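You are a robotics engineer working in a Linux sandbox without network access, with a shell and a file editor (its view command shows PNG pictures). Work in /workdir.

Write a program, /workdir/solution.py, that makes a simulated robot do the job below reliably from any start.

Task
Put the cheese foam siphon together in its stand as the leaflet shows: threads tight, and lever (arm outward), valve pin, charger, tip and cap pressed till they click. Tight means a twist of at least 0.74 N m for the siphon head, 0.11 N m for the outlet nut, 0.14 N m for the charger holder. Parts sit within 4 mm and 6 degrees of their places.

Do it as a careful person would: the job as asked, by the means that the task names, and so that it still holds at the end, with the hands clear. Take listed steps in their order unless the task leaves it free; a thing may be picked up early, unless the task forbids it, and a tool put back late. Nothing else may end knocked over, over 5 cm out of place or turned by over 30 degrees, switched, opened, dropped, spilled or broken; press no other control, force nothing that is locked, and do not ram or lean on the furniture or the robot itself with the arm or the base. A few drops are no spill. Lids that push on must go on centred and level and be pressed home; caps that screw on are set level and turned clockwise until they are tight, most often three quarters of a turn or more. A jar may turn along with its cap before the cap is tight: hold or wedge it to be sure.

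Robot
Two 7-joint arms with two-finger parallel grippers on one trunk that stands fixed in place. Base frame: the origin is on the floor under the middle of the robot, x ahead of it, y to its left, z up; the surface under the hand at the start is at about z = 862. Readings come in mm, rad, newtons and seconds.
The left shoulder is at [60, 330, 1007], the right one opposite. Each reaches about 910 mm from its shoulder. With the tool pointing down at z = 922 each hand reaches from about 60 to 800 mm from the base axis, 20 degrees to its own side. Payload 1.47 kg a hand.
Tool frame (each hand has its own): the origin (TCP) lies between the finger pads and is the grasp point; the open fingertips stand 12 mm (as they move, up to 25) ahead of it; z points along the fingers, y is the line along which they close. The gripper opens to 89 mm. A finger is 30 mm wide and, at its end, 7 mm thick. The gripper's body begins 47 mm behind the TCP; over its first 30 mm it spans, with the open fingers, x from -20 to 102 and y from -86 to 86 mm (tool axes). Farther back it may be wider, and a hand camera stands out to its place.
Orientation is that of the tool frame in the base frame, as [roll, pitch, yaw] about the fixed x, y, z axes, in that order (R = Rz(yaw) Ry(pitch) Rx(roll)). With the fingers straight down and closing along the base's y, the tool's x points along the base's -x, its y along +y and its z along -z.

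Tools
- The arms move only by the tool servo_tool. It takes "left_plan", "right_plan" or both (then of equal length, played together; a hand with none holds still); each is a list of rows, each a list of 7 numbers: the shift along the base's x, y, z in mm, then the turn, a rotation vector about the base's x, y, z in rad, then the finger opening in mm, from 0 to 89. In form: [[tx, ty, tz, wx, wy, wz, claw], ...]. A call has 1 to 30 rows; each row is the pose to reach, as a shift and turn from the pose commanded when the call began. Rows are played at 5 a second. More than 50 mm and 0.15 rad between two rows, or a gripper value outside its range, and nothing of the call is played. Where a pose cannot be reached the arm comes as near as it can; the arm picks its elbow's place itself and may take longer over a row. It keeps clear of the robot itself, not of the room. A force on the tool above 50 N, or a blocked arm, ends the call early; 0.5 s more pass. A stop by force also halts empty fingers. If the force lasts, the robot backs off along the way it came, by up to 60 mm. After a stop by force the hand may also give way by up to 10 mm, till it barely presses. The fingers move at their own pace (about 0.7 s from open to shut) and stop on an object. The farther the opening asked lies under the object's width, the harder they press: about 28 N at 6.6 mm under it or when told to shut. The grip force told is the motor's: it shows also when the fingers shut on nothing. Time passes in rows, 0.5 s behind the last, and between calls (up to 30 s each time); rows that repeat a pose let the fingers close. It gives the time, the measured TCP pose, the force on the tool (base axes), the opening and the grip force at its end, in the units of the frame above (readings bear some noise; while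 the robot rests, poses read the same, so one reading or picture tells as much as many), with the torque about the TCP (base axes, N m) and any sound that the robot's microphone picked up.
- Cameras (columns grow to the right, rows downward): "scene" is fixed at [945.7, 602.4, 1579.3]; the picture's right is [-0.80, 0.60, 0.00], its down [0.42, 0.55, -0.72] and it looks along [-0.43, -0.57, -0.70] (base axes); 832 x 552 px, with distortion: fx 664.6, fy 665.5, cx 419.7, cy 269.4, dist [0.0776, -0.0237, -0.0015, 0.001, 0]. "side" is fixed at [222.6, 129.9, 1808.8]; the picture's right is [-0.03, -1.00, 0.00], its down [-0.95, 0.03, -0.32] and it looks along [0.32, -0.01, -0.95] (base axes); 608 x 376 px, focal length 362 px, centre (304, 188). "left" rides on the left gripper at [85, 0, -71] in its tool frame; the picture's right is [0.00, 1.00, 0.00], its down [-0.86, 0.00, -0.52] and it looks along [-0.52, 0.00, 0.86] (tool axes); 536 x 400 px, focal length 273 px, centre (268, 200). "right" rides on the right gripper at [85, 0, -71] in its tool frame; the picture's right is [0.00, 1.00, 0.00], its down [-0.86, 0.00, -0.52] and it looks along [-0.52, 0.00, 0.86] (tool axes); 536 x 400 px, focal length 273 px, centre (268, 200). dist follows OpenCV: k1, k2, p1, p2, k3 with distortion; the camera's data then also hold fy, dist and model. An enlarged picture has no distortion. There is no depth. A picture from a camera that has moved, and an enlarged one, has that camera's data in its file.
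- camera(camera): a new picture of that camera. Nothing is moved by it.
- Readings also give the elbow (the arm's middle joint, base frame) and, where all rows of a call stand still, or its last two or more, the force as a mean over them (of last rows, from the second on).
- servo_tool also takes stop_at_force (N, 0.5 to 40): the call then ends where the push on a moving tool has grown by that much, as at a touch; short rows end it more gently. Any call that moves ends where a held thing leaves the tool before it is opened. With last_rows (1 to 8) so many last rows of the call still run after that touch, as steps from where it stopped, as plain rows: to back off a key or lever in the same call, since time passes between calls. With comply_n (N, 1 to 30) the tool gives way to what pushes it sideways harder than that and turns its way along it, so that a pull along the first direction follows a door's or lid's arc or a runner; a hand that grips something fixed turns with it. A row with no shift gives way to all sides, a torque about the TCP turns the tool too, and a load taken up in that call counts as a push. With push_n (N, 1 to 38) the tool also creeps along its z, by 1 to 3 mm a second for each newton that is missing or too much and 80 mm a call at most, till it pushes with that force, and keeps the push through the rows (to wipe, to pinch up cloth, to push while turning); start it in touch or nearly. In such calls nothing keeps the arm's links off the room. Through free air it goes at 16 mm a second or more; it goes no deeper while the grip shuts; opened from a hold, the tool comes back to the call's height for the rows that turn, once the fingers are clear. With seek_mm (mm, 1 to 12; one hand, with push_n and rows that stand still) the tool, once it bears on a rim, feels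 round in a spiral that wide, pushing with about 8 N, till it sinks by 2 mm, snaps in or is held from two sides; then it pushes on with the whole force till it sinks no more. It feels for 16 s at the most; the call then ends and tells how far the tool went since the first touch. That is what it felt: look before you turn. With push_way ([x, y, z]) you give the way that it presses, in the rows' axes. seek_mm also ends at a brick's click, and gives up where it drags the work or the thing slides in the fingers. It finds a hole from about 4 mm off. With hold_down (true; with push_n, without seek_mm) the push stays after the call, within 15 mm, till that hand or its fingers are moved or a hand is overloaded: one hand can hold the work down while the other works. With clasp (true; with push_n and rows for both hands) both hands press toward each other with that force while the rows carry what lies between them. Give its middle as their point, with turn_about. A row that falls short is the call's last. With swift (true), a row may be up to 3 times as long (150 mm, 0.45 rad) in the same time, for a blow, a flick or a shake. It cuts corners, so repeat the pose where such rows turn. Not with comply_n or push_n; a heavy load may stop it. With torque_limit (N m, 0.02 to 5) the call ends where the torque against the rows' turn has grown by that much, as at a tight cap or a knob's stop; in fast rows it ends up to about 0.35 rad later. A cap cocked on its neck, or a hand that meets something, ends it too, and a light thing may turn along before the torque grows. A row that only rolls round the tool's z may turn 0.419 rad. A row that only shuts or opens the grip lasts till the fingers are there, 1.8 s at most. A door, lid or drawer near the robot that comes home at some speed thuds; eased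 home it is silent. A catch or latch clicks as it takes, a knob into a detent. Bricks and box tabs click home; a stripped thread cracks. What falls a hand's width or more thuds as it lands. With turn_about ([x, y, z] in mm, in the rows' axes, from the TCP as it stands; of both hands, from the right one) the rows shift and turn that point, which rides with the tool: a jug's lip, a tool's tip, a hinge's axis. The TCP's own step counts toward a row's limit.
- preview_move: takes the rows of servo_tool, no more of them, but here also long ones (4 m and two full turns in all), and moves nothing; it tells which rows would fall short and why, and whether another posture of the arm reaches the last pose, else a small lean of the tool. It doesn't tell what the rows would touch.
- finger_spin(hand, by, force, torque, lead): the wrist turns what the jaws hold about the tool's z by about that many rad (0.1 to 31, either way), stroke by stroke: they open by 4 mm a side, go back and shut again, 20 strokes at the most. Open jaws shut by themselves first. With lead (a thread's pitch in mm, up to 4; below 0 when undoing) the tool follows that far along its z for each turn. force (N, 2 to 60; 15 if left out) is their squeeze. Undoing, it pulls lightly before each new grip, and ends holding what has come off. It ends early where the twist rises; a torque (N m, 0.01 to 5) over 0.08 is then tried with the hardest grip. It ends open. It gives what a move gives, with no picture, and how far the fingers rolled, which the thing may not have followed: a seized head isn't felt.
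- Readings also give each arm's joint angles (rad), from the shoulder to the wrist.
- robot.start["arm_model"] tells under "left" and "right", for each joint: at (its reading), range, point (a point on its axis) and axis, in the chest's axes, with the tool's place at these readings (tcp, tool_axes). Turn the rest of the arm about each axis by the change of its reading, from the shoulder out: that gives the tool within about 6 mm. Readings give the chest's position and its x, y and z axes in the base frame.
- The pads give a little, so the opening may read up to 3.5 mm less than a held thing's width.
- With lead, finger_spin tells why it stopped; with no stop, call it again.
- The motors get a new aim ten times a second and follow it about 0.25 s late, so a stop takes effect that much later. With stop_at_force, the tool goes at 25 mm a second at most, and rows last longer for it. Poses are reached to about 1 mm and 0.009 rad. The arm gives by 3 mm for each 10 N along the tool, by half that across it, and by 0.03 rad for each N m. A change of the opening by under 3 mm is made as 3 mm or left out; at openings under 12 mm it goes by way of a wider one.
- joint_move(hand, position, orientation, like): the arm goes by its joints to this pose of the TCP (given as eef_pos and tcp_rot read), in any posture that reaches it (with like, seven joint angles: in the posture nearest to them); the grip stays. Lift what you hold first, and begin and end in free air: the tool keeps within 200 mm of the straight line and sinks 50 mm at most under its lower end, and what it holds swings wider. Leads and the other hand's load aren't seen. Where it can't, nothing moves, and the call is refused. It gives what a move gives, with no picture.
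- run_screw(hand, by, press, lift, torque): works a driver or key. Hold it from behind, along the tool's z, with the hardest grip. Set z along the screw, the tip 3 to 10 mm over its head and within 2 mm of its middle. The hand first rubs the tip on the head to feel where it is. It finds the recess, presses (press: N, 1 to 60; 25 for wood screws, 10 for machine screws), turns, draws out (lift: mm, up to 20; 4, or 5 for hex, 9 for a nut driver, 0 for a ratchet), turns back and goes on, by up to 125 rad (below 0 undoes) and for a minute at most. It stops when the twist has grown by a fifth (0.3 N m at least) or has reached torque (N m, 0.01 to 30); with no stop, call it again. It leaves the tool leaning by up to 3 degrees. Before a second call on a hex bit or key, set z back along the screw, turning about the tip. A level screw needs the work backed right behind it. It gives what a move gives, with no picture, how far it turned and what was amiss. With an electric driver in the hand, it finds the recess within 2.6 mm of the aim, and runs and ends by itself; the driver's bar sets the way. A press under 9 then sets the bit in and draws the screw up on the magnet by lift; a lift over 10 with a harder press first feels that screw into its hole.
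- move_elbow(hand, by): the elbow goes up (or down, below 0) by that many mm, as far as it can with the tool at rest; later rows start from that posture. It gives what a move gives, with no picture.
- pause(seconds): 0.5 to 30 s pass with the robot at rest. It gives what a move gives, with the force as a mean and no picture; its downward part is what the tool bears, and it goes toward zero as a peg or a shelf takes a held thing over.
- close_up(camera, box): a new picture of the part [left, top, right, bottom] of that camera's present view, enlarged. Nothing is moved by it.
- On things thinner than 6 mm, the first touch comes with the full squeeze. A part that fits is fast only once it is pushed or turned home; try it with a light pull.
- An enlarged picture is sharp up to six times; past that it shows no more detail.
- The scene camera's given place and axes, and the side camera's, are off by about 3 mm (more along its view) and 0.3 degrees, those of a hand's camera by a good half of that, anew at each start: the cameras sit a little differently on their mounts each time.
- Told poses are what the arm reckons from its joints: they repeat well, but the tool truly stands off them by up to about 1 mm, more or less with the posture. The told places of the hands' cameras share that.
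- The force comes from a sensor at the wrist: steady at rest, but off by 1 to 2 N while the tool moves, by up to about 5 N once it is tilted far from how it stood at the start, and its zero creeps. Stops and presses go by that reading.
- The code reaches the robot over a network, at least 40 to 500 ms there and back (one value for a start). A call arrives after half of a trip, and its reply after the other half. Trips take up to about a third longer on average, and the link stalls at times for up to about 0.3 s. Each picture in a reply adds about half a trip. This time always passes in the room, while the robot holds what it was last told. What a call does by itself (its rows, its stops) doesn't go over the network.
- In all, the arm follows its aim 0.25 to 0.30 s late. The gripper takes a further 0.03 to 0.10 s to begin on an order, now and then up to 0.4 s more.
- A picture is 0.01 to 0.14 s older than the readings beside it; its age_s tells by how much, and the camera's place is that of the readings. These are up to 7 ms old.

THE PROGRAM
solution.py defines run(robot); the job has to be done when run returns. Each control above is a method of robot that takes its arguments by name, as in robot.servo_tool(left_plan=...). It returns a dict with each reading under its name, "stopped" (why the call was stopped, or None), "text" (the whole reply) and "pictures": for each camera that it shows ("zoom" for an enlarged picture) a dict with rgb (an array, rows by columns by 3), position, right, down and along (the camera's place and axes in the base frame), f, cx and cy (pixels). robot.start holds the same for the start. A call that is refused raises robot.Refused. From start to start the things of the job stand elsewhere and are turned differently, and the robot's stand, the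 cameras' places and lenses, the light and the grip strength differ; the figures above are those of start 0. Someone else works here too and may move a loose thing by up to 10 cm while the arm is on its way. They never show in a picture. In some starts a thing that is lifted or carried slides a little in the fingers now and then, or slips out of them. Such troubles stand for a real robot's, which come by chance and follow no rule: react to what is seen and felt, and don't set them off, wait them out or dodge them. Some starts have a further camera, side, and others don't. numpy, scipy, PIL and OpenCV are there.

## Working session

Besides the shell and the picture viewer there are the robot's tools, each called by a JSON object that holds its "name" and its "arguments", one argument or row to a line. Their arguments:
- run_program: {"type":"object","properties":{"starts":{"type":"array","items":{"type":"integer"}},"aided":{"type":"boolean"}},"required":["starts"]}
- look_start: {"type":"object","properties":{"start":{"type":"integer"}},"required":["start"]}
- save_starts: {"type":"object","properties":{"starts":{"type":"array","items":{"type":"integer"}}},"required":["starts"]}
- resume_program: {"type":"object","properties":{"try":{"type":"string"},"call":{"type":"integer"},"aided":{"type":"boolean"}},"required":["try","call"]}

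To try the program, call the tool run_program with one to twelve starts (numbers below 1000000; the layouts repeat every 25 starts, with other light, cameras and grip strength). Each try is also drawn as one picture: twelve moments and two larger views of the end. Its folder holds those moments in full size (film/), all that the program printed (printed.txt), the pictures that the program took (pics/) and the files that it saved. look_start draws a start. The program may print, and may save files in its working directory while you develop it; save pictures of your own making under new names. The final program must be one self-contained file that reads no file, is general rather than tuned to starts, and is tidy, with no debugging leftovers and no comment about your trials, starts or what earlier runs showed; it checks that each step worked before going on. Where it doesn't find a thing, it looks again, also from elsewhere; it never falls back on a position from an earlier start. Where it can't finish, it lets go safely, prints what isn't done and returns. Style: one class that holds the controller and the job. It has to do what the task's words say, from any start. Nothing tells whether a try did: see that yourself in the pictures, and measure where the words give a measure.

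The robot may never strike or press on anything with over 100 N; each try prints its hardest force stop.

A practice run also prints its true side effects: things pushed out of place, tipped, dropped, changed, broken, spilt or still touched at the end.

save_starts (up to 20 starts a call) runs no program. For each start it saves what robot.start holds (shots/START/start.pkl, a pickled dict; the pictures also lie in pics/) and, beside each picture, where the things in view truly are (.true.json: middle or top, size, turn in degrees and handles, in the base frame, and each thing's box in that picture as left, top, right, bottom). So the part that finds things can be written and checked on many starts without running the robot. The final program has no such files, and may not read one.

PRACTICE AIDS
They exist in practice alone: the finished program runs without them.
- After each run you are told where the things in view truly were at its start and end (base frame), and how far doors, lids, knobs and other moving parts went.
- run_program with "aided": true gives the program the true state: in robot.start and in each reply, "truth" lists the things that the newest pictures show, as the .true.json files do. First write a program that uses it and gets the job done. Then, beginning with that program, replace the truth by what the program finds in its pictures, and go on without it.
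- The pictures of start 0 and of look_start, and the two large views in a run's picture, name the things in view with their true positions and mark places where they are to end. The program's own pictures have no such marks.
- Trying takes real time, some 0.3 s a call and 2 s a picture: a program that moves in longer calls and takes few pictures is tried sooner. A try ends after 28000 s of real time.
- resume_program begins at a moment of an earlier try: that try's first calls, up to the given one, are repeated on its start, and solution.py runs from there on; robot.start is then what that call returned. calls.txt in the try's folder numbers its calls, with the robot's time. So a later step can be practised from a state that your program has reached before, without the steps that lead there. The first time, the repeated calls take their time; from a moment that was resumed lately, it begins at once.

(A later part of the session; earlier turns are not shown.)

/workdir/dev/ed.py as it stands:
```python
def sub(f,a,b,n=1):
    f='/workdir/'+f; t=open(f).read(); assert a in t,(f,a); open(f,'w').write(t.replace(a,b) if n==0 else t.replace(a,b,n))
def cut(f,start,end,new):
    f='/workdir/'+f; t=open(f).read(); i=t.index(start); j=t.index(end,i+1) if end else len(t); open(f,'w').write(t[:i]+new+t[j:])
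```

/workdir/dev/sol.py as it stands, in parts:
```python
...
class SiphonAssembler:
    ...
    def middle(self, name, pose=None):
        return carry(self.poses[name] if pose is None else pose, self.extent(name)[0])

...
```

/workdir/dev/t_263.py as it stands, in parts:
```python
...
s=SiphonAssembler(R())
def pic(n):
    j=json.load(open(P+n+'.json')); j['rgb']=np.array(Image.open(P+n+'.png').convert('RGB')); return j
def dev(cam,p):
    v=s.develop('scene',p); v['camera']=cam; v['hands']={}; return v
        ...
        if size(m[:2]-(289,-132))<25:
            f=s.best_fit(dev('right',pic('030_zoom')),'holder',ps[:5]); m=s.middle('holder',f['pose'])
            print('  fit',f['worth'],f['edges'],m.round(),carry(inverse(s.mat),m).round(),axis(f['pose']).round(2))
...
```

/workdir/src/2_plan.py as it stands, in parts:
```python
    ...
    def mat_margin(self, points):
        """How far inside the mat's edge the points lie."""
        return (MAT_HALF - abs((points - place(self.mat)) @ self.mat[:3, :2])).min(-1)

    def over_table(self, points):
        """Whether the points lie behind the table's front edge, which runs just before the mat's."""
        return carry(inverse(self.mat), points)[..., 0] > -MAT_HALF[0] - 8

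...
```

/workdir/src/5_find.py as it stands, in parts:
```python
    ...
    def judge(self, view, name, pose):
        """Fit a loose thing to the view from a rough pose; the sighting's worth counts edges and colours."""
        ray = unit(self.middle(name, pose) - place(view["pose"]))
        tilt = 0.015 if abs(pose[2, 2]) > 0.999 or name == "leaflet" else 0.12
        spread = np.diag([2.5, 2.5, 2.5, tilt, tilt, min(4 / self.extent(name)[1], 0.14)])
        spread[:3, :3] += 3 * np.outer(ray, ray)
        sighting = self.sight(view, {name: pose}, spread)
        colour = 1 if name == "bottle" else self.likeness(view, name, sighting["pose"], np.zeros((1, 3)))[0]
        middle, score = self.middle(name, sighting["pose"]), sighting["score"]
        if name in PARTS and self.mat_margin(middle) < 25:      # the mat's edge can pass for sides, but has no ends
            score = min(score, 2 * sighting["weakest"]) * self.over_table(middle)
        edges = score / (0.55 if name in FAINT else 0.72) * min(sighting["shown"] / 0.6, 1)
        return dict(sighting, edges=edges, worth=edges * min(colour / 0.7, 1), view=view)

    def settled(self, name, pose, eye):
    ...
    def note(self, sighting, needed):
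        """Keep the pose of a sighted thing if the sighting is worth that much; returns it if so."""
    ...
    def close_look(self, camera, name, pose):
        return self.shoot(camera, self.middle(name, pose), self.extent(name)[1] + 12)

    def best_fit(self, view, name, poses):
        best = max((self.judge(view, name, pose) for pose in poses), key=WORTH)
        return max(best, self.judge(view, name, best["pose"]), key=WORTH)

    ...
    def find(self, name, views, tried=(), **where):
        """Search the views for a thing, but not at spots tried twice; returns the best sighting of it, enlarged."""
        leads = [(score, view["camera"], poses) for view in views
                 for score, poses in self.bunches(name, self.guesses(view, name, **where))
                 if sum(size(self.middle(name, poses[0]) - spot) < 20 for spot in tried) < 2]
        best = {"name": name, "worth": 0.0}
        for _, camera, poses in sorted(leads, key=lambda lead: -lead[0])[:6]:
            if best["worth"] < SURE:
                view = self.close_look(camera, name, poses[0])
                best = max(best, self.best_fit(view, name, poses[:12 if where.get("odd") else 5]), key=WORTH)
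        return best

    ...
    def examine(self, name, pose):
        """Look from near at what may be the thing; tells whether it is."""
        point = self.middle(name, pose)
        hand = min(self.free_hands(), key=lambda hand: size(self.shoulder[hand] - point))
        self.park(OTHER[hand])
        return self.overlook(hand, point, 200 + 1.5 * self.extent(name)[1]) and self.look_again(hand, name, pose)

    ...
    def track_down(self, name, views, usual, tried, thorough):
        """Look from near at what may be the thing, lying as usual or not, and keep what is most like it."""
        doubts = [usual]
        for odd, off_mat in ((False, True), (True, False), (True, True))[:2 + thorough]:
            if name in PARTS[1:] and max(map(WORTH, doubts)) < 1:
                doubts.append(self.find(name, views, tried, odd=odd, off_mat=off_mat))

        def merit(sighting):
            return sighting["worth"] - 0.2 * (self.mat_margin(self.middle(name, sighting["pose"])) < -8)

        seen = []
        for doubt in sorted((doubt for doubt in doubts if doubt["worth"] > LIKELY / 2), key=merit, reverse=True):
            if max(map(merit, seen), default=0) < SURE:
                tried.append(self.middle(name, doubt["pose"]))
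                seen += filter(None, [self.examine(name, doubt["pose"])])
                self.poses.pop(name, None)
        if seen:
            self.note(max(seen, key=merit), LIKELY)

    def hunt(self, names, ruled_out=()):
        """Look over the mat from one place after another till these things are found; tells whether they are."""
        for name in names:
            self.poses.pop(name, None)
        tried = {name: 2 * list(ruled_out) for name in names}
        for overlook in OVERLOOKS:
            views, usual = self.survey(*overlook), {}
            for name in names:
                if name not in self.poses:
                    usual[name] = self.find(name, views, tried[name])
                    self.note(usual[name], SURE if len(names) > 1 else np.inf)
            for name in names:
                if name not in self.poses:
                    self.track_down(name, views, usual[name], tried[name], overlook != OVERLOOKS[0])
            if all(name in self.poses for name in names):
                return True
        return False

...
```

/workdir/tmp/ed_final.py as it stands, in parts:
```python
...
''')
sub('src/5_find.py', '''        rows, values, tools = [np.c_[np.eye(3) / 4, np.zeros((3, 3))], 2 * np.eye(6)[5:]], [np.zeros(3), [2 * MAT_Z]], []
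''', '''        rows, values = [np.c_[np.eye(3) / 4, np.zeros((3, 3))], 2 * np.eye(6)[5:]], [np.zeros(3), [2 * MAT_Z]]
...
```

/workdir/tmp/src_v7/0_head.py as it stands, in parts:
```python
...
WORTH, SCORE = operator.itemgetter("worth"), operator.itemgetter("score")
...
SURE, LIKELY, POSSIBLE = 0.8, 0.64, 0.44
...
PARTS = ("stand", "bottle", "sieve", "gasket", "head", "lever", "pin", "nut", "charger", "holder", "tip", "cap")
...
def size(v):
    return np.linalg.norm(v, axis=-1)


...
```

```bash
cd /workdir; grep -n "^def " src/0_head.py | tail -30; python - <<'E'
import sys; sys.path.insert(0,'dev')
from ed import sub
sub('src/5_find.py','''        middle, score = self.middle(name, sighting["pose"]), sighting["score"]
        if name in PARTS and self.mat_margin(middle) < 25:      # the mat's edge can pass for sides, but has no ends
            score = min(score, 2 * sighting["weakest"]) * self.over_table(middle)
''','''        middle, score = self.middle(name, sighting["pose"]), sighting["score"]
        if name in PARTS and self.mat_margin(middle) < 25:      # a strip beside the mat has sides, but no ends
            score = min(score, 2 * sighting["weakest"]) * self.over_table(middle)
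''')
sub('src/5_find.py','''        return dict(sighting, edges=edges, worth=edges * min(colour / 0.7, 1), view=view)
''','''        return dict(sighting, edges=edges, worth=edges * min(colour / 0.7, 1), view=view,
                    doubt=self.doubt(name, sighting["pose"]))

    def doubt(self, name, pose):
        """How much less a sighting counts at or beyond the mat's edge, where much else can pass for a part."""
        return 0.25 * np.clip(1 - self.mat_margin(self.middle(name, pose)) / 12, 0, 1) * (name in PARTS)
''')
sub('src/5_find.py','''        leads = [(score, view["camera"], poses) for view in views
''','''        leads = [(score * (1 - 1.5 * self.doubt(name, poses[0])), view["camera"], poses) for view in views
''')
sub('src/5_find.py','''        best = {"name": name, "worth": 0.0}
''','''        best = {"name": name, "worth": 0.0, "doubt": 0.0}
''')
sub('src/5_find.py','''            if best["worth"] < SURE:
                view = self.close_look(camera, name, poses[0])
                best = max(best, self.best_fit(view, name, poses[:12 if where.get("odd") else 5]), key=WORTH)
''','''            if merit(best) < SURE:
                view = self.close_look(camera, name, poses[0])
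                best = max(best, self.best_fit(view, name, poses[:12 if where.get("odd") else 5]), key=merit)
''')
sub('src/5_find.py','''        doubts = [usual]
        for odd, off_mat in ((False, True), (True, False), (True, True))[:2 + thorough]:
            if name in PARTS[1:] and max(map(WORTH, doubts)) < 1:
                doubts.append(self.find(name, views, tried, odd=odd, off_mat=off_mat))

        def merit(sighting):
            return sighting["worth"] - 0.2 * (self.mat_margin(self.middle(name, sighting["pose"])) < -8)

        seen = []
        for doubt in sorted((doubt for doubt in doubts if doubt["worth"] > LIKELY / 2), key=merit, reverse=True):
            if max(map(merit, seen), default=0) < SURE:
                tried.append(self.middle(name, doubt["pose"]))
                seen += filter(None, [self.examine(name, doubt["pose"])])
''','''        leads, seen = [usual], []
        for odd, off_mat in ((False, True), (True, False), (True, True))[:2 + thorough]:
            if name in PARTS[1:] and max(map(WORTH, leads)) < 1:
                leads.append(self.find(name, views, tried, odd=odd, off_mat=off_mat))
        for lead in sorted((lead for lead in leads if lead["worth"] > LIKELY / 2), key=merit, reverse=True):
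            if max(map(merit, seen), default=0) < SURE:
                tried.append(self.middle(name, lead["pose"]))
                seen += filter(None, [self.examine(name, lead["pose"])])
''')
sub('src/5_find.py','''self.note(usual[name], SURE if len(names) > 1 else np.inf)''','''self.note(usual[name], SURE + usual[name]["doubt"] if len(names) > 1 else np.inf)''')
E
tail -32 src/0_head.py; cat dev/auditall; sed -n 1,60p dev/audit.py 2>/dev/null
```

```text
153:def unit(v):
157:def dot(a, b):
161:def size(v):
165:def heading(azimuth, elevation=0.0):
170:def bearing(v):
174:def wrap(angle):
178:def circle(count):
182:def grid(*axes):
186:def evenly(weights, count):
192:def shift(*v):
200:def turn(axis, angle=1.0):
208:def inverse(pose):
212:def place(pose):
216:def axis(pose, i=2):
220:def carry(pose, points):
226:def twist(start, end):
231:def angles(pose):
238:def tip_ahead(opening):
243:def lifted(tool):
248:def upside_down(name, within):
253:def hand_boxes(opening):
263:def box_distance(points, boxes):
269:def box_corners(boxes):
273:def boxes_cut(points, eye, boxes):
281:def profile_cut(points, eye, profile):
298:def displaced(pose, middle, change):

def boxes_cut(points, eye, boxes):
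    """Whether the line from each point to the eye passes through one of the boxes."""
    way = (eye - points + 1e-9)[:, None, None]
    reach = (boxes - points[:, None, None]) / way
    enter, leave = reach.min(2).max(-1), reach.max(2).min(-1)
    return (np.maximum(enter, 0.002) < np.minimum(leave, 1)).any(1)


def profile_cut(points, eye, profile):
    """Whether the line from each point to the eye passes through a face of the turned shape."""
    corners = np.array([corner[:2] for corner in profile], float)
    sides = np.diff(corners, axis=0)
    outward, upward = (unit(sides)[:, ::-1] * (1, -1)).T
    start, way = points[:, None], unit(eye - points)[:, None]
    level = outward * corners[:-1, 0] + upward * (corners[:-1, 1] - start[..., 2])
    a = outward ** 2 * dot(way[..., :2], way[..., :2]) - (upward * way[..., 2]) ** 2 + 1e-12
    b = outward ** 2 * dot(start[..., :2], way[..., :2]) + upward * way[..., 2] * level
    c = outward ** 2 * dot(start[..., :2], start[..., :2]) - level ** 2
    far = (np.multiply.outer((1, -1), np.sqrt(np.maximum(b ** 2 - a * c, 0))) - b) / a
    hits = start + far[..., None] * way
    off = np.stack([size(hits[..., :2]), hits[..., 2]], -1) - corners[:-1]
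    on_face = size(off - np.clip(dot(off, sides) / dot(sides, sides), 0, 1)[..., None] * sides) < 0.01
    return (on_face & (far > 0)).any((0, 2))


def displaced(pose, middle, change):
    """The pose after a shift (first three numbers) and a turn (last three) about a point of its own."""
    pivot = carry(pose, middle)
    return shift(pivot + change[:3]) @ turn(change[3:]) @ shift(-pivot) @ pose


#!/bin/bash
cd /workdir; cat src/*.py dev/hook.py > dev/soldev.py; export OMP_NUM_THREADS=1 OPENBLAS_NUM_THREADS=1
echo "$@" | xargs -n1 -P2 python3 dev/audit.py > tmp/audit.txt 2>&1
sed 's/| [a-z]* [lr][0-4]\.[0-9]\/[-0-9]* /./g' tmp/audit.txt | cut -c1-520
"""dry run with an audit of all servo moves against the model; N = layout + 25*seed (seed>0: random head yaw, one moved part)"""
import sys; sys.path.insert(0,'/workdir/dev')
from dry import *
import io, contextlib
class Audit(Dry):
    def __init__(s,n):
        super().__init__(n%25); s.rng=np.random.default_rng(n); s.seed=n//25; s.last=None; s.seen=set(); s.turned=False
    def hunt(s,names,ruled_out=()):
        if ruled_out: return False
        r=super().hunt(names)
        if s.seed and len(names)>1:
            for name in s.rng.choice(PARTS[1:],2,replace=False):
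                old=s.poses.pop(name); s.poses[name]=old
                for _ in range(50):
                    p=shift(s.rng.uniform(20,100)*heading(s.rng.uniform(0,7)))@displaced(old,s.extent(name)[0],np.r_[0,0,0,0,0,s.rng.uniform(-1,1)])
                    p=shift((MAT_Z-s.bottom(name,p))*Z)@p; b=s.balls_at(name,p)
                    o=np.concatenate([s.balls_at(k,q) for k,q in s.poses.items() if k!=name])
                    if s.mat_margin(b[:,:3]).min()>10 and (cdist(b[:,:2],o[:,:2])-b[:,3:]-o[:,3]).min()>12: s.poses[name]=s.T[name]=p; break
        return r
    def read_turn(s,*a):
        if s.seed and not s.turned: s.poses['head']=s.poses['head']@turn(Z,s.rng.uniform(0,7)); s.turned=True
        return True
    def park(s,hand,insist=True):
        if sys._getframe(1).f_code.co_name=='set_jaws': s.out.append('jaws(%s %s)'%(sys._getframe(2).f_code.co_name,s.built[-1:][0][:3] if s.built else ''))
        if sys._getframe(1).f_code.co_name=='lower': s.out.append('away(%s)'%s.held[OTHER[hand]][0])
        return super().park(hand,insist)
    def command(s,c,**k):
        if c!='servo_tool': return Dry.command(s,c,**k)
        h='left' if 'left_plan' in k else 'right'; t0=s.tool(h); w0=s.opening(h); q0=s.joints(h)
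        f=sys._getframe(2)
        while f.f_code.co_name in('slide','steer','roll'): f=f.f_back
        who=f.f_code.co_name; g=f.f_back if who=='close_in' else f; name=g.f_locals.get('name'); L=g.f_locals; who=g.f_code.co_name
        s.caller=f; r=Dry.command(s,c,**k); w1=s.opening(h); row=np.array(k[h+'_plan'][-1][:6])
        if who=='let_go' and name is None: ok={'bottle'} if f.f_back.f_code.co_name=='screw' else {'lever'}
        else: ok={'steady':{'bottle'},'point_lever':{'lever'},'turn_siphon':{'head'},'screw':{name},'set_jaws':set()}.get(who,{name})
        for share in np.linspace(0,1,7)[1:]:
            t=displaced(t0,np.zeros(3),row*share)[None]; w=w0+share*(w1-w0)
            things={k:s.balls_at(k,p) for k,p in s.poses.items()}
            keep=s.poses; s.poses={}; things['other']=s.obstacles(h); s.poses=keep
            for thing,b in things.items():
                if size(b[:,:3]-place(t[0])).min()>260 or (name,thing) in(('gasket','gasket'),('gasket','sieve')) or who=='turn_siphon' and thing in PARTS[:5] or (name,thing)==('pin','head') and who in('set_in','let_go'): continue
                g=s.hand_clearance(t,w,b)[0]
                if g<(-1.5-4*(who=='set_in') if thing not in ok else -5) and g<s.hand_clearance(t,w,np.array([[0,0,0,1.]]))[0]-1e-6 and (who,name,thing) not in s.seen:
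                    s.seen.add((who,name,thing)); s.out.append('HIT(%s %s>%s %.0f)'%(who,name,thing,g))
                if s.held[h] and thing not in s.built and thing!='other':
                    a=s.balls_at(s.held[h][0],t[0]@s.held[h][1]); g=(cdist(a[:,:3],b[:,:3])-a[:,3:]-b[:,3]).min()
                    if g<-2 and ('load',who,name,thing) not in s.seen: s.seen.add(('load',who,name,thing)); s.out.append('LOAD(%s %s>%s %.0f)'%(who,name,thing,g))
        g=s.arm_clearance(h,s.joints(h)[None],s.obstacles(h))[0]
        if g<-8 and ('arm',who,name) not in s.seen: s.seen.add(('arm',who,name)); s.out.append('ARM(%s %s %.0f)'%(who,name,g))
        return r
for n in map(int,sys.argv[1:]*(__name__=='__main__')):
    s=Audit(n); t=time.time(); buf=io.StringIO()
    try:
        with contextlib.redirect_stdout(buf): s.run()
    except Exception: traceback.print_exc(-1,file=sys.stdout)
    print(n,' '.join(s.out),*[l for l in buf.getvalue().split('\n') if l and not l.startswith('The ')],'c',s.calls,flush=True)
```

```bash
cd /workdir; python - <<'E'
import sys; sys.path.insert(0,'dev')
from ed import sub
sub('src/0_head.py','''def hand_boxes(opening):
''','''def merit(sighting):
    return sighting["worth"] - sighting["doubt"]


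def hand_boxes(opening):
''')
E
dev/mk; awk 'length>120' solution.py; python -m pyflakes solution.py 2>/dev/null
cat >> dev/t_263.py <<'E'
E
sed -i '/^# how near the front edge/,$d' dev/t_263.py
cat >> dev/t_263.py <<'E'
V={v['camera']:v for v in vs}
def cl(camera,name,pose):
    m=s.middle(name,pose); print('   look',name,m.round())
    return dev('right',pic('030_zoom')) if size(m[:2]-(289,-132))<30 else V[camera]
s.close_look=cl
for name in ('holder','nut','cap','charger'):
    f=s.find(name,vs); print(name,f['worth'],f['doubt'],s.middle(name,f['pose']).round())
    print(s.note(f,LIKELY) is not None)
E
python dev/t_263.py 2>&1 | tail -22
```

```text
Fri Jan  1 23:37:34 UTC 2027
right 0.44 [ 292. -136.  876.] [-188. -180.   14.]
  fit 0.6037766756220475 0.6037766756220475 [ 289. -141.  868.] [-191. -185.    6.] [-0.02 -1.   -0.03]
right 0.41 [ 292. -111.  876.] [-188. -155.   14.]
  fit 0.8812138495028385 0.8812138495028385 [ 289. -111.  869.] [-191. -155.    7.] [-0.06  0.99 -0.11]
right 0.39 [292.  74. 876.] [-188.   30.   14.]
right 0.39 [288. 159. 864.] [-192.  115.    2.]
right 0.38 [ 588. -281.  876.] [ 108. -325.   14.]
right 0.36 [ 292. -181.  876.] [-188. -225.   14.]
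   look holder [ 588. -281.  876.]
holder 1.2139338371181048 0.18808998317404502 [ 589. -283.  875.]
True
   look nut [ 495. -169.  874.]
nut 1.3689873228314644 0.0 [ 494. -168.  868.]
True
   look cap [656. -90. 871.]
   look cap [652. -90. 871.]
   look cap [ 454. -206.  871.]
cap 0.7635919090319208 0.14220008869681305 [662. -89. 860.]
True
   look charger [332. -69. 871.]
charger 0.81492785850399 0.0 [319. -56. 866.]
True
```

```bash
cd /workdir; cp solution.py tmp/final_v8.py; rm -rf tmp/src_v8; cp -r src tmp/src_v8; df -h /workdir | tail -1
```

```text
/dev/vda        252G  6.3G   75G   8% /
```

{"name": "run_program", "arguments": {
  "starts": [263,276,278,281,287,291,293,295]
}}

```text
start 263: the program ran to its end; ended at 1181 s after 651 calls; force stops 0; side effects: none; picture: runs/058_start263/film.png
truly, at the start (base frame, mm): siphon stand middle [460.0, 19.0, 881.0], turned 90.0 degrees; siphon bottle middle [578.0, 112.0, 934.0], turned 158.0 degrees; neck sieve middle [446.0, 337.0, 871.0], turned -119.0 degrees; head gasket middle [446.0, 230.0, 867.0], turned 14.0 degrees; siphon head middle [595.0, 271.0, 884.0], turned 124.0 degrees; siphon lever middle [357.0, -101.0, 868.0], turned -173.0 degrees; brass valve pin middle [451.0, -212.0, 866.0], turned 129.0 degrees; outlet nut middle [492.0, -170.0, 873.0], turned 95.0 degrees; gas charger middle [320.0, -60.0, 871.0], turned 37.0 degrees; charger holder middle [587.0, -286.0, 875.0], turned 149.0 degrees; foam tip middle [348.0, 93.0, 871.0], turned 83.0 degrees; tip cap middle [656.0, -92.0, 871.0], turned -63.0 degrees; small drying block middle [573.0, -150.0, 878.0], turned -90.0 degrees
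truly, at the end (base frame, mm): siphon stand middle [460.0, 19.0, 881.0], turned 90.0 degrees; siphon bottle middle [461.0, 20.0, 942.0], turned 178.0 degrees; neck sieve middle [461.0, 21.0, 1010.0], turned -157.0 degrees; head gasket middle [461.0, 21.0, 1018.0], turned -10.0 degrees; siphon head middle [461.0, 20.0, 1025.0], turned -87.0 degrees; siphon lever middle [428.0, 21.0, 1031.0], turned -86.0 degrees; brass valve pin middle [460.0, 37.0, 1050.0], turned -61.0 degrees; outlet nut middle [460.0, 37.0, 1057.0], turned -144.0 degrees; gas charger middle [462.0, 5.0, 1067.0], turned -95.0 degrees; charger holder middle [462.0, 5.0, 1074.0], turned -82.0 degrees; foam tip middle [460.0, 37.0, 1088.0], turned 94.0 degrees; tip cap middle [460.0, 37.0, 1104.0], turned -44.0 degrees
The head is tight at 0.95 N m.
The lever is pressed home, with a click.
The pin is pressed home, with a click.
The nut is tight at 0.20 N m.
The charger is pressed home, with a click.
The holder is tight at 0.22 N m.
The tip is pressed home, with a click.
The cap is pressed home, with a click.
The siphon is put together.

start 276: the program ran to its end; ended at 1293 s after 744 calls; force stops 0; side effects: none; picture: runs/058_start276/film.png
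truly, at the start (base frame, mm): siphon stand middle [523.0, -28.0, 881.0], turned -135.0 degrees; siphon bottle middle [590.0, -129.0, 934.0], turned 140.0 degrees; neck sieve middle [671.0, 19.0, 871.0], turned -21.0 degrees; head gasket middle [570.0, 215.0, 867.0], turned 143.0 degrees; siphon head middle [754.0, 66.0, 884.0], turned 24.0 degrees; siphon lever middle [253.0, -174.0, 868.0], turned 90.0 degrees; brass valve pin middle [310.0, -59.0, 866.0], turned 68.0 degrees; outlet nut middle [449.0, 38.0, 873.0], turned 1.0 degrees; gas charger middle [638.0, -57.0, 871.0], turned 71.0 degrees; charger holder middle [308.0, -282.0, 875.0], turned 134.0 degrees; foam tip middle [329.0, -119.0, 871.0], turned -144.0 degrees; tip cap middle [385.0, 50.0, 871.0], turned 79.0 degrees; small drying block middle [441.0, -228.0, 878.0], turned -135.0 degrees; leaflet middle [704.0, -309.0, 983.0], turned -141.0 degrees
truly, at the end (base frame, mm): siphon stand middle [452.0, -66.0, 881.0], turned -135.0 degrees; siphon bottle middle [451.0, -66.0, 942.0], turned 72.0 degrees; neck sieve middle [450.0, -66.0, 1010.0], turned -96.0 degrees; head gasket middle [450.0, -65.0, 1018.0], turned 27.0 degrees; siphon head middle [451.0, -66.0, 1025.0], turned 78.0 degrees; siphon lever middle [483.0, -76.0, 1031.0], turned 78.0 degrees; brass valve pin middle [447.0, -83.0, 1050.0], turned -104.0 degrees; outlet nut middle [447.0, -83.0, 1057.0], turned -176.0 degrees; gas charger middle [454.0, -51.0, 1067.0], turned 51.0 degrees; charger holder middle [454.0, -51.0, 1074.0], turned -116.0 degrees; foam tip middle [447.0, -83.0, 1088.0], turned -102.0 degrees; tip cap middle [447.0, -83.0, 1104.0], turned 173.0 degrees; small drying block middle [441.0, -228.0, 878.0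], turned -135.0 degrees; leaflet middle [704.0, -309.0, 983.0], turned -141.0 degrees
The head is tight at 1.06 N m.
The lever is pressed home, with a click.
The pin is pressed home, with a click.
The nut is tight at 0.19 N m.
The charger is pressed home, with a click.
The holder is tight at 0.22 N m.
The tip is pressed home, with a click.
The cap has slipped from the fingers.
The cap is pressed home, with a click.
The siphon is put together.

start 278: the program ran to its end; ended at 1418 s after 688 calls; force stops 0; side effects: none; picture: runs/058_start278/film.png
truly, at the start (base frame, mm): siphon stand middle [503.0, 63.0, 881.0], turned 111.0 degrees; siphon bottle middle [565.0, -77.0, 934.0], turned 71.0 degrees; neck sieve middle [578.0, 165.0, 871.0], turned -133.0 degrees; head gasket middle [374.0, -37.0, 867.0], turned 50.0 degrees; siphon head middle [700.0, 145.0, 884.0], turned 45.0 degrees; siphon lever middle [247.0, -206.0, 868.0], turned 152.0 degrees; brass valve pin middle [644.0, -13.0, 866.0], turned -33.0 degrees; outlet nut middle [311.0, -69.0, 873.0], turned 178.0 degrees; gas charger middle [298.0, -184.0, 871.0], turned -56.0 degrees; charger holder middle [478.0, -269.0, 875.0], turned -14.0 degrees; foam tip middle [515.0, -165.0, 871.0], turned 167.0 degrees; tip cap middle [341.0, -146.0, 871.0], turned -33.0 degrees; small drying block middle [379.0, -220.0, 878.0], turned -139.0 degrees; leaflet middle [683.0, -328.0, 983.0], turned -133.0 degrees
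truly, at the end (base frame, mm): siphon stand middle [503.0, 64.0, 881.0], turned 111.0 degrees; siphon bottle middle [504.0, 63.0, 942.0], turned -98.0 degrees; neck sieve middle [504.0, 64.0, 1010.0], turned 32.0 degrees; head gasket middle [503.0, 63.0, 1018.0], turned -119.0 degrees; siphon head middle [504.0, 63.0, 1025.0], turned 24.0 degrees; siphon lever middle [515.0, 31.0, 1031.0], turned 23.0 degrees; brass valve pin middle [489.0, 56.0, 1050.0], turned -122.0 degrees; outlet nut middle [489.0, 56.0, 1057.0], turned 178.0 degrees; gas charger middle [518.0, 70.0, 1067.0], turned -87.0 degrees; charger holder middle [518.0, 69.0, 1074.0], turned -60.0 degrees; foam tip middle [489.0, 56.0, 1088.0], turned -153.0 degrees; tip cap middle [489.0, 56.0, 1104.0], turned 68.0 degrees; small drying block middle [379.0, -220.0, 878.0], turned -139.0 degrees; leaflet middle [683.0, -328.0, 983.0], turned -133.0 degrees
The head is tight at 0.85 N m.
The lever is pressed home, with a click.
The pin is pressed home, with a click.
The nut is tight at 0.20 N m.
The charger is pressed home, with a click.
The holder is tight at 0.22 N m.
The tip is pressed home, with a click.
The cap is pressed home, with a click.
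The siphon is put together.

start 281: the program ran to its end; ended at 1496 s after 736 calls; force stops 0; side effects: none; picture: runs/058_start281/film.png
truly, at the start (base frame, mm): siphon stand middle [445.0, 1.0, 881.0], turned -31.0 degrees; siphon bottle middle [732.0, -44.0, 934.0], turned -9.0 degrees; neck sieve middle [669.0, -139.0, 871.0], turned -133.0 degrees; head gasket middle [525.0, -85.0, 867.0], turned 46.0 degrees; siphon head middle [667.0, 37.0, 884.0], turned -17.0 degrees; siphon lever middle [624.0, -107.0, 868.0], turned -151.0 degrees; brass valve pin middle [557.0, -52.0, 866.0], turned 143.0 degrees; outlet nut middle [625.0, -223.0, 873.0], turned -78.0 degrees; gas charger middle [642.0, -342.0, 859.0], turned -42.0 degrees; charger holder middle [430.0, -204.0, 875.0], turned 112.0 degrees; foam tip middle [350.0, -203.0, 871.0], turned 137.0 degrees; tip cap middle [605.0, -25.0, 871.0], turned -54.0 degrees; small drying block middle [476.0, -264.0, 878.0], turned -135.0 degrees
truly, at the end (base frame, mm): siphon stand middle [446.0, 1.0, 881.0], turned -31.0 degrees; siphon bottle middle [447.0, 1.0, 942.0], turned -55.0 degrees; neck sieve middle [447.0, 1.0, 1010.0], turned 165.0 degrees; head gasket middle [447.0, 1.0, 1018.0], turned -35.0 degrees; siphon head middle [447.0, 1.0, 1025.0], turned 84.0 degrees; siphon lever middle [480.0, -6.0, 1031.0], turned 83.0 degrees; brass valve pin middle [445.0, -16.0, 1050.0], turned -100.0 degrees; outlet nut middle [445.0, -16.0, 1057.0], turned -139.0 degrees; gas charger middle [448.0, 16.0, 1067.0], turned 48.0 degrees; charger holder middle [449.0, 16.0, 1074.0], turned -73.0 degrees; foam tip middle [445.0, -16.0, 1088.0], turned -100.0 degrees; tip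 cap middle [445.0, -16.0, 1104.0], turned -16.0 degrees; small drying block middle [476.0, -264.0, 878.0], turned -135.0 degrees
The head is tight at 0.97 N m.
The lever is pressed home, with a click.
The pin is pressed home, with a click.
The nut is tight at 0.20 N m.
The charger is pressed home, with a click.
The holder is tight at 0.22 N m.
The tip is pressed home, with a click.
The cap is pressed home, with a click.
The siphon is put together.

start 287: the program ran to its end; ended at 1436 s after 849 calls; force stops 0; side effects: none; picture: runs/058_start287/film.png
truly, at the start (base frame, mm): siphon stand middle [466.0, -16.0, 881.0], turned 128.0 degrees; siphon bottle middle [793.0, 115.0, 934.0], turned 70.0 degrees; neck sieve middle [558.0, 59.0, 871.0], turned 176.0 degrees; head gasket middle [720.0, 197.0, 867.0], turned 120.0 degrees; siphon head middle [659.0, 52.0, 884.0], turned 132.0 degrees; siphon lever middle [672.0, -196.0, 868.0], turned -99.0 degrees; brass valve pin middle [626.0, -136.0, 866.0], turned 138.0 degrees; outlet nut middle [723.0, -45.0, 873.0], turned 27.0 degrees; gas charger middle [620.0, -53.0, 871.0], turned -55.0 degrees; charger holder middle [356.0, -114.0, 875.0], turned 53.0 degrees; foam tip middle [522.0, -107.0, 871.0], turned -4.0 degrees; tip cap middle [421.0, -216.0, 871.0], turned -58.0 degrees; small drying block middle [511.0, -228.0, 878.0], turned -135.0 degrees
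truly, at the end (base frame, mm): siphon stand middle [466.0, -16.0, 881.0], turned 128.0 degrees; siphon bottle middle [465.0, -17.0, 942.0], turned -178.0 degrees; neck sieve middle [465.0, -16.0, 1010.0], turned -20.0 degrees; head gasket middle [464.0, -17.0, 1018.0], turned -91.0 degrees; siphon head middle [465.0, -17.0, 1025.0], turned 118.0 degrees; siphon lever middle [496.0, -3.0, 1031.0], turned 119.0 degrees; brass valve pin middle [473.0, -32.0, 1050.0], turned -92.0 degrees; outlet nut middle [473.0, -32.0, 1057.0], turned 164.0 degrees; gas charger middle [458.0, -3.0, 1067.0], turned 104.0 degrees; charger holder middle [458.0, -3.0, 1074.0], turned 110.0 degrees; foam tip middle [473.0, -32.0, 1088.0], turned -76.0 degrees; tip cap middle [473.0, -32.0, 1104.0], turned 37.0 degrees; small drying block middle [511.0, -228.0, 878.0], turned -135.0 degrees
The head is tight at 1.02 N m.
The head is tight at 0.89 N m.
The head is tight at 0.93 N m.
The lever is pressed home, with a click.
The pin is pressed home, with a click.
The nut is tight at 0.20 N m.
The charger is pressed home, with a click.
The holder is tight at 0.22 N m.
The tip is pressed home, with a click.
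The cap is pressed home, with a click.
The siphon is put together.

start 291: the program ran to its end; ended at 1425 s after 828 calls; force stops 0; side effects: none; picture: runs/058_start291/film.png
truly, at the start (base frame, mm): siphon stand middle [615.0, 202.0, 881.0], turned 4.0 degrees; siphon bottle middle [743.0, 222.0, 934.0], turned 161.0 degrees; neck sieve middle [705.0, -61.0, 871.0], turned -149.0 degrees; head gasket middle [618.0, -12.0, 867.0], turned -113.0 degrees; siphon head middle [479.0, 189.0, 884.0], turned 148.0 degrees; siphon lever middle [587.0, -91.0, 868.0], turned 58.0 degrees; brass valve pin middle [526.0, 15.0, 866.0], turned 58.0 degrees; outlet nut middle [539.0, -340.0, 873.0], turned -48.0 degrees; gas charger middle [811.0, -283.0, 871.0], turned 122.0 degrees; charger holder middle [587.0, -267.0, 875.0], turned -21.0 degrees; foam tip middle [682.0, 22.0, 871.0], turned 136.0 degrees; tip cap middle [510.0, -76.0, 871.0], turned 1.0 degrees
truly, at the end (base frame, mm): siphon stand middle [541.0, 136.0, 881.0], turned 4.0 degrees; siphon bottle middle [540.0, 135.0, 942.0], turned -136.0 degrees; neck sieve middle [539.0, 136.0, 1010.0], turned -40.0 degrees; head gasket middle [539.0, 136.0, 1018.0], turned -31.0 degrees; siphon head middle [540.0, 135.0, 1025.0], turned 76.0 degrees; siphon lever middle [571.0, 124.0, 1031.0], turned 75.0 degrees; brass valve pin middle [536.0, 119.0, 1050.0], turned -105.0 degrees; outlet nut middle [536.0, 119.0, 1057.0], turned -170.0 degrees; gas charger middle [543.0, 150.0, 1067.0], turned 90.0 degrees; charger holder middle [544.0, 150.0, 1074.0], turned -82.0 degrees; foam tip middle [536.0, 119.0, 1088.0], turned -89.0 degrees; tip cap middle [536.0, 119.0, 1104.0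], turned -57.0 degrees
The head is tight at 1.06 N m.
The lever is pressed home, with a click.
The pin is pressed home, with a click.
The nut is tight at 0.19 N m.
The charger is pressed home, with a click.
The holder is tight at 0.23 N m.
The tip is pressed home, with a click.
The cap is pressed home, with a click.
The siphon is put together.

start 293: the program ran to its end; ended at 1543 s after 813 calls; force stops 0; side effects: none; picture: runs/058_start293/film.png
truly, at the start (base frame, mm): siphon stand middle [537.0, -18.0, 881.0], turned -94.0 degrees; siphon bottle middle [430.0, 227.0, 934.0], turned -11.0 degrees; neck sieve middle [553.0, 118.0, 871.0], turned -81.0 degrees; head gasket middle [474.0, 117.0, 867.0], turned -37.0 degrees; siphon head middle [616.0, 224.0, 884.0], turned -59.0 degrees; siphon lever middle [748.0, 6.0, 856.0], turned -37.0 degrees; brass valve pin middle [520.0, -112.0, 866.0], turned 47.0 degrees; outlet nut middle [448.0, -250.0, 873.0], turned -148.0 degrees; gas charger middle [451.0, -116.0, 871.0], turned -175.0 degrees; charger holder middle [663.0, 12.0, 875.0], turned -20.0 degrees; foam tip middle [686.0, -292.0, 871.0], turned 155.0 degrees; tip cap middle [435.0, -39.0, 871.0], turned 145.0 degrees; small drying block middle [623.0, -200.0, 878.0], turned -90.0 degrees
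truly, at the end (base frame, mm): siphon stand middle [484.0, 28.0, 881.0], turned -93.0 degrees; siphon bottle middle [483.0, 28.0, 942.0], turned -17.0 degrees; neck sieve middle [483.0, 27.0, 1010.0], turned -104.0 degrees; head gasket middle [482.0, 27.0, 1018.0], turned -57.0 degrees; siphon head middle [483.0, 28.0, 1025.0], turned 82.0 degrees; siphon lever middle [515.0, 20.0, 1031.0], turned 83.0 degrees; brass valve pin middle [480.0, 11.0, 1050.0], turned -108.0 degrees; outlet nut middle [480.0, 11.0, 1057.0], turned 160.0 degrees; gas charger middle [485.0, 42.0, 1067.0], turned 82.0 degrees; charger holder middle [485.0, 42.0, 1074.0], turned 73.0 degrees; foam tip middle [480.0, 11.0, 1088.0], turned -99.0 degrees; tip cap middle [480.0, 11.0, 1104.0], turned -163.0 degrees
The head is tight at 0.94 N m.
The lever is pressed home, with a click.
The pin is pressed home, with a click.
The nut is tight at 0.19 N m.
The charger is pressed home, with a click.
The holder is tight at 0.21 N m.
The tip is pressed home, with a click.
The cap is pressed home, with a click.
The siphon is put together.

start 295: the program ran to its end; ended at 1395 s after 749 calls; force stops 0; side effects: none; picture: runs/058_start295/film.png
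truly, at the start (base frame, mm): siphon stand middle [618.0, -32.0, 881.0], turned -27.0 degrees; siphon bottle middle [662.0, 175.0, 934.0], turned -53.0 degrees; neck sieve middle [771.0, 175.0, 871.0], turned -42.0 degrees; head gasket middle [558.0, 84.0, 867.0], turned -52.0 degrees; siphon head middle [622.0, 263.0, 884.0], turned 69.0 degrees; siphon lever middle [287.0, -175.0, 868.0], turned -88.0 degrees; brass valve pin middle [314.0, -112.0, 866.0], turned 124.0 degrees; outlet nut middle [237.0, -62.0, 873.0], turned 95.0 degrees; gas charger middle [407.0, -30.0, 871.0], turned -41.0 degrees; charger holder middle [363.0, -69.0, 875.0], turned -23.0 degrees; foam tip middle [442.0, 97.0, 871.0], turned -85.0 degrees; tip cap middle [470.0, 28.0, 871.0], turned -20.0 degrees; small drying block middle [476.0, -193.0, 878.0], turned -135.0 degrees
truly, at the end (base frame, mm): siphon stand middle [499.0, -43.0, 881.0], turned -27.0 degrees; siphon bottle middle [499.0, -43.0, 942.0], turned -122.0 degrees; neck sieve middle [499.0, -43.0, 1010.0], turned -176.0 degrees; head gasket middle [499.0, -43.0, 1018.0], turned -169.0 degrees; siphon head middle [499.0, -43.0, 1025.0], turned 103.0 degrees; siphon lever middle [532.0, -38.0, 1031.0], turned 103.0 degrees; brass valve pin middle [502.0, -59.0, 1050.0], turned -110.0 degrees; outlet nut middle [502.0, -59.0, 1057.0], turned 169.0 degrees; gas charger middle [495.0, -28.0, 1067.0], turned -51.0 degrees; charger holder middle [495.0, -28.0, 1074.0], turned 109.0 degrees; foam tip middle [502.0, -59.0, 1088.0], turned -77.0 degrees; tip cap middle [502.0, -59.0, 1104.0], turned 162.0 degrees; small drying block middle [476.0, -193.0, 878.0], turned -135.0 degrees
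The head is tight at 0.99 N m.
The lever is pressed home, with a click.
The pin is pressed home, with a click.
The nut is tight at 0.20 N m.
The charger is pressed home, with a click.
The holder is tight at 0.23 N m.
The tip is pressed home, with a click.
The cap is pressed home, with a click.
The siphon is put together.
```

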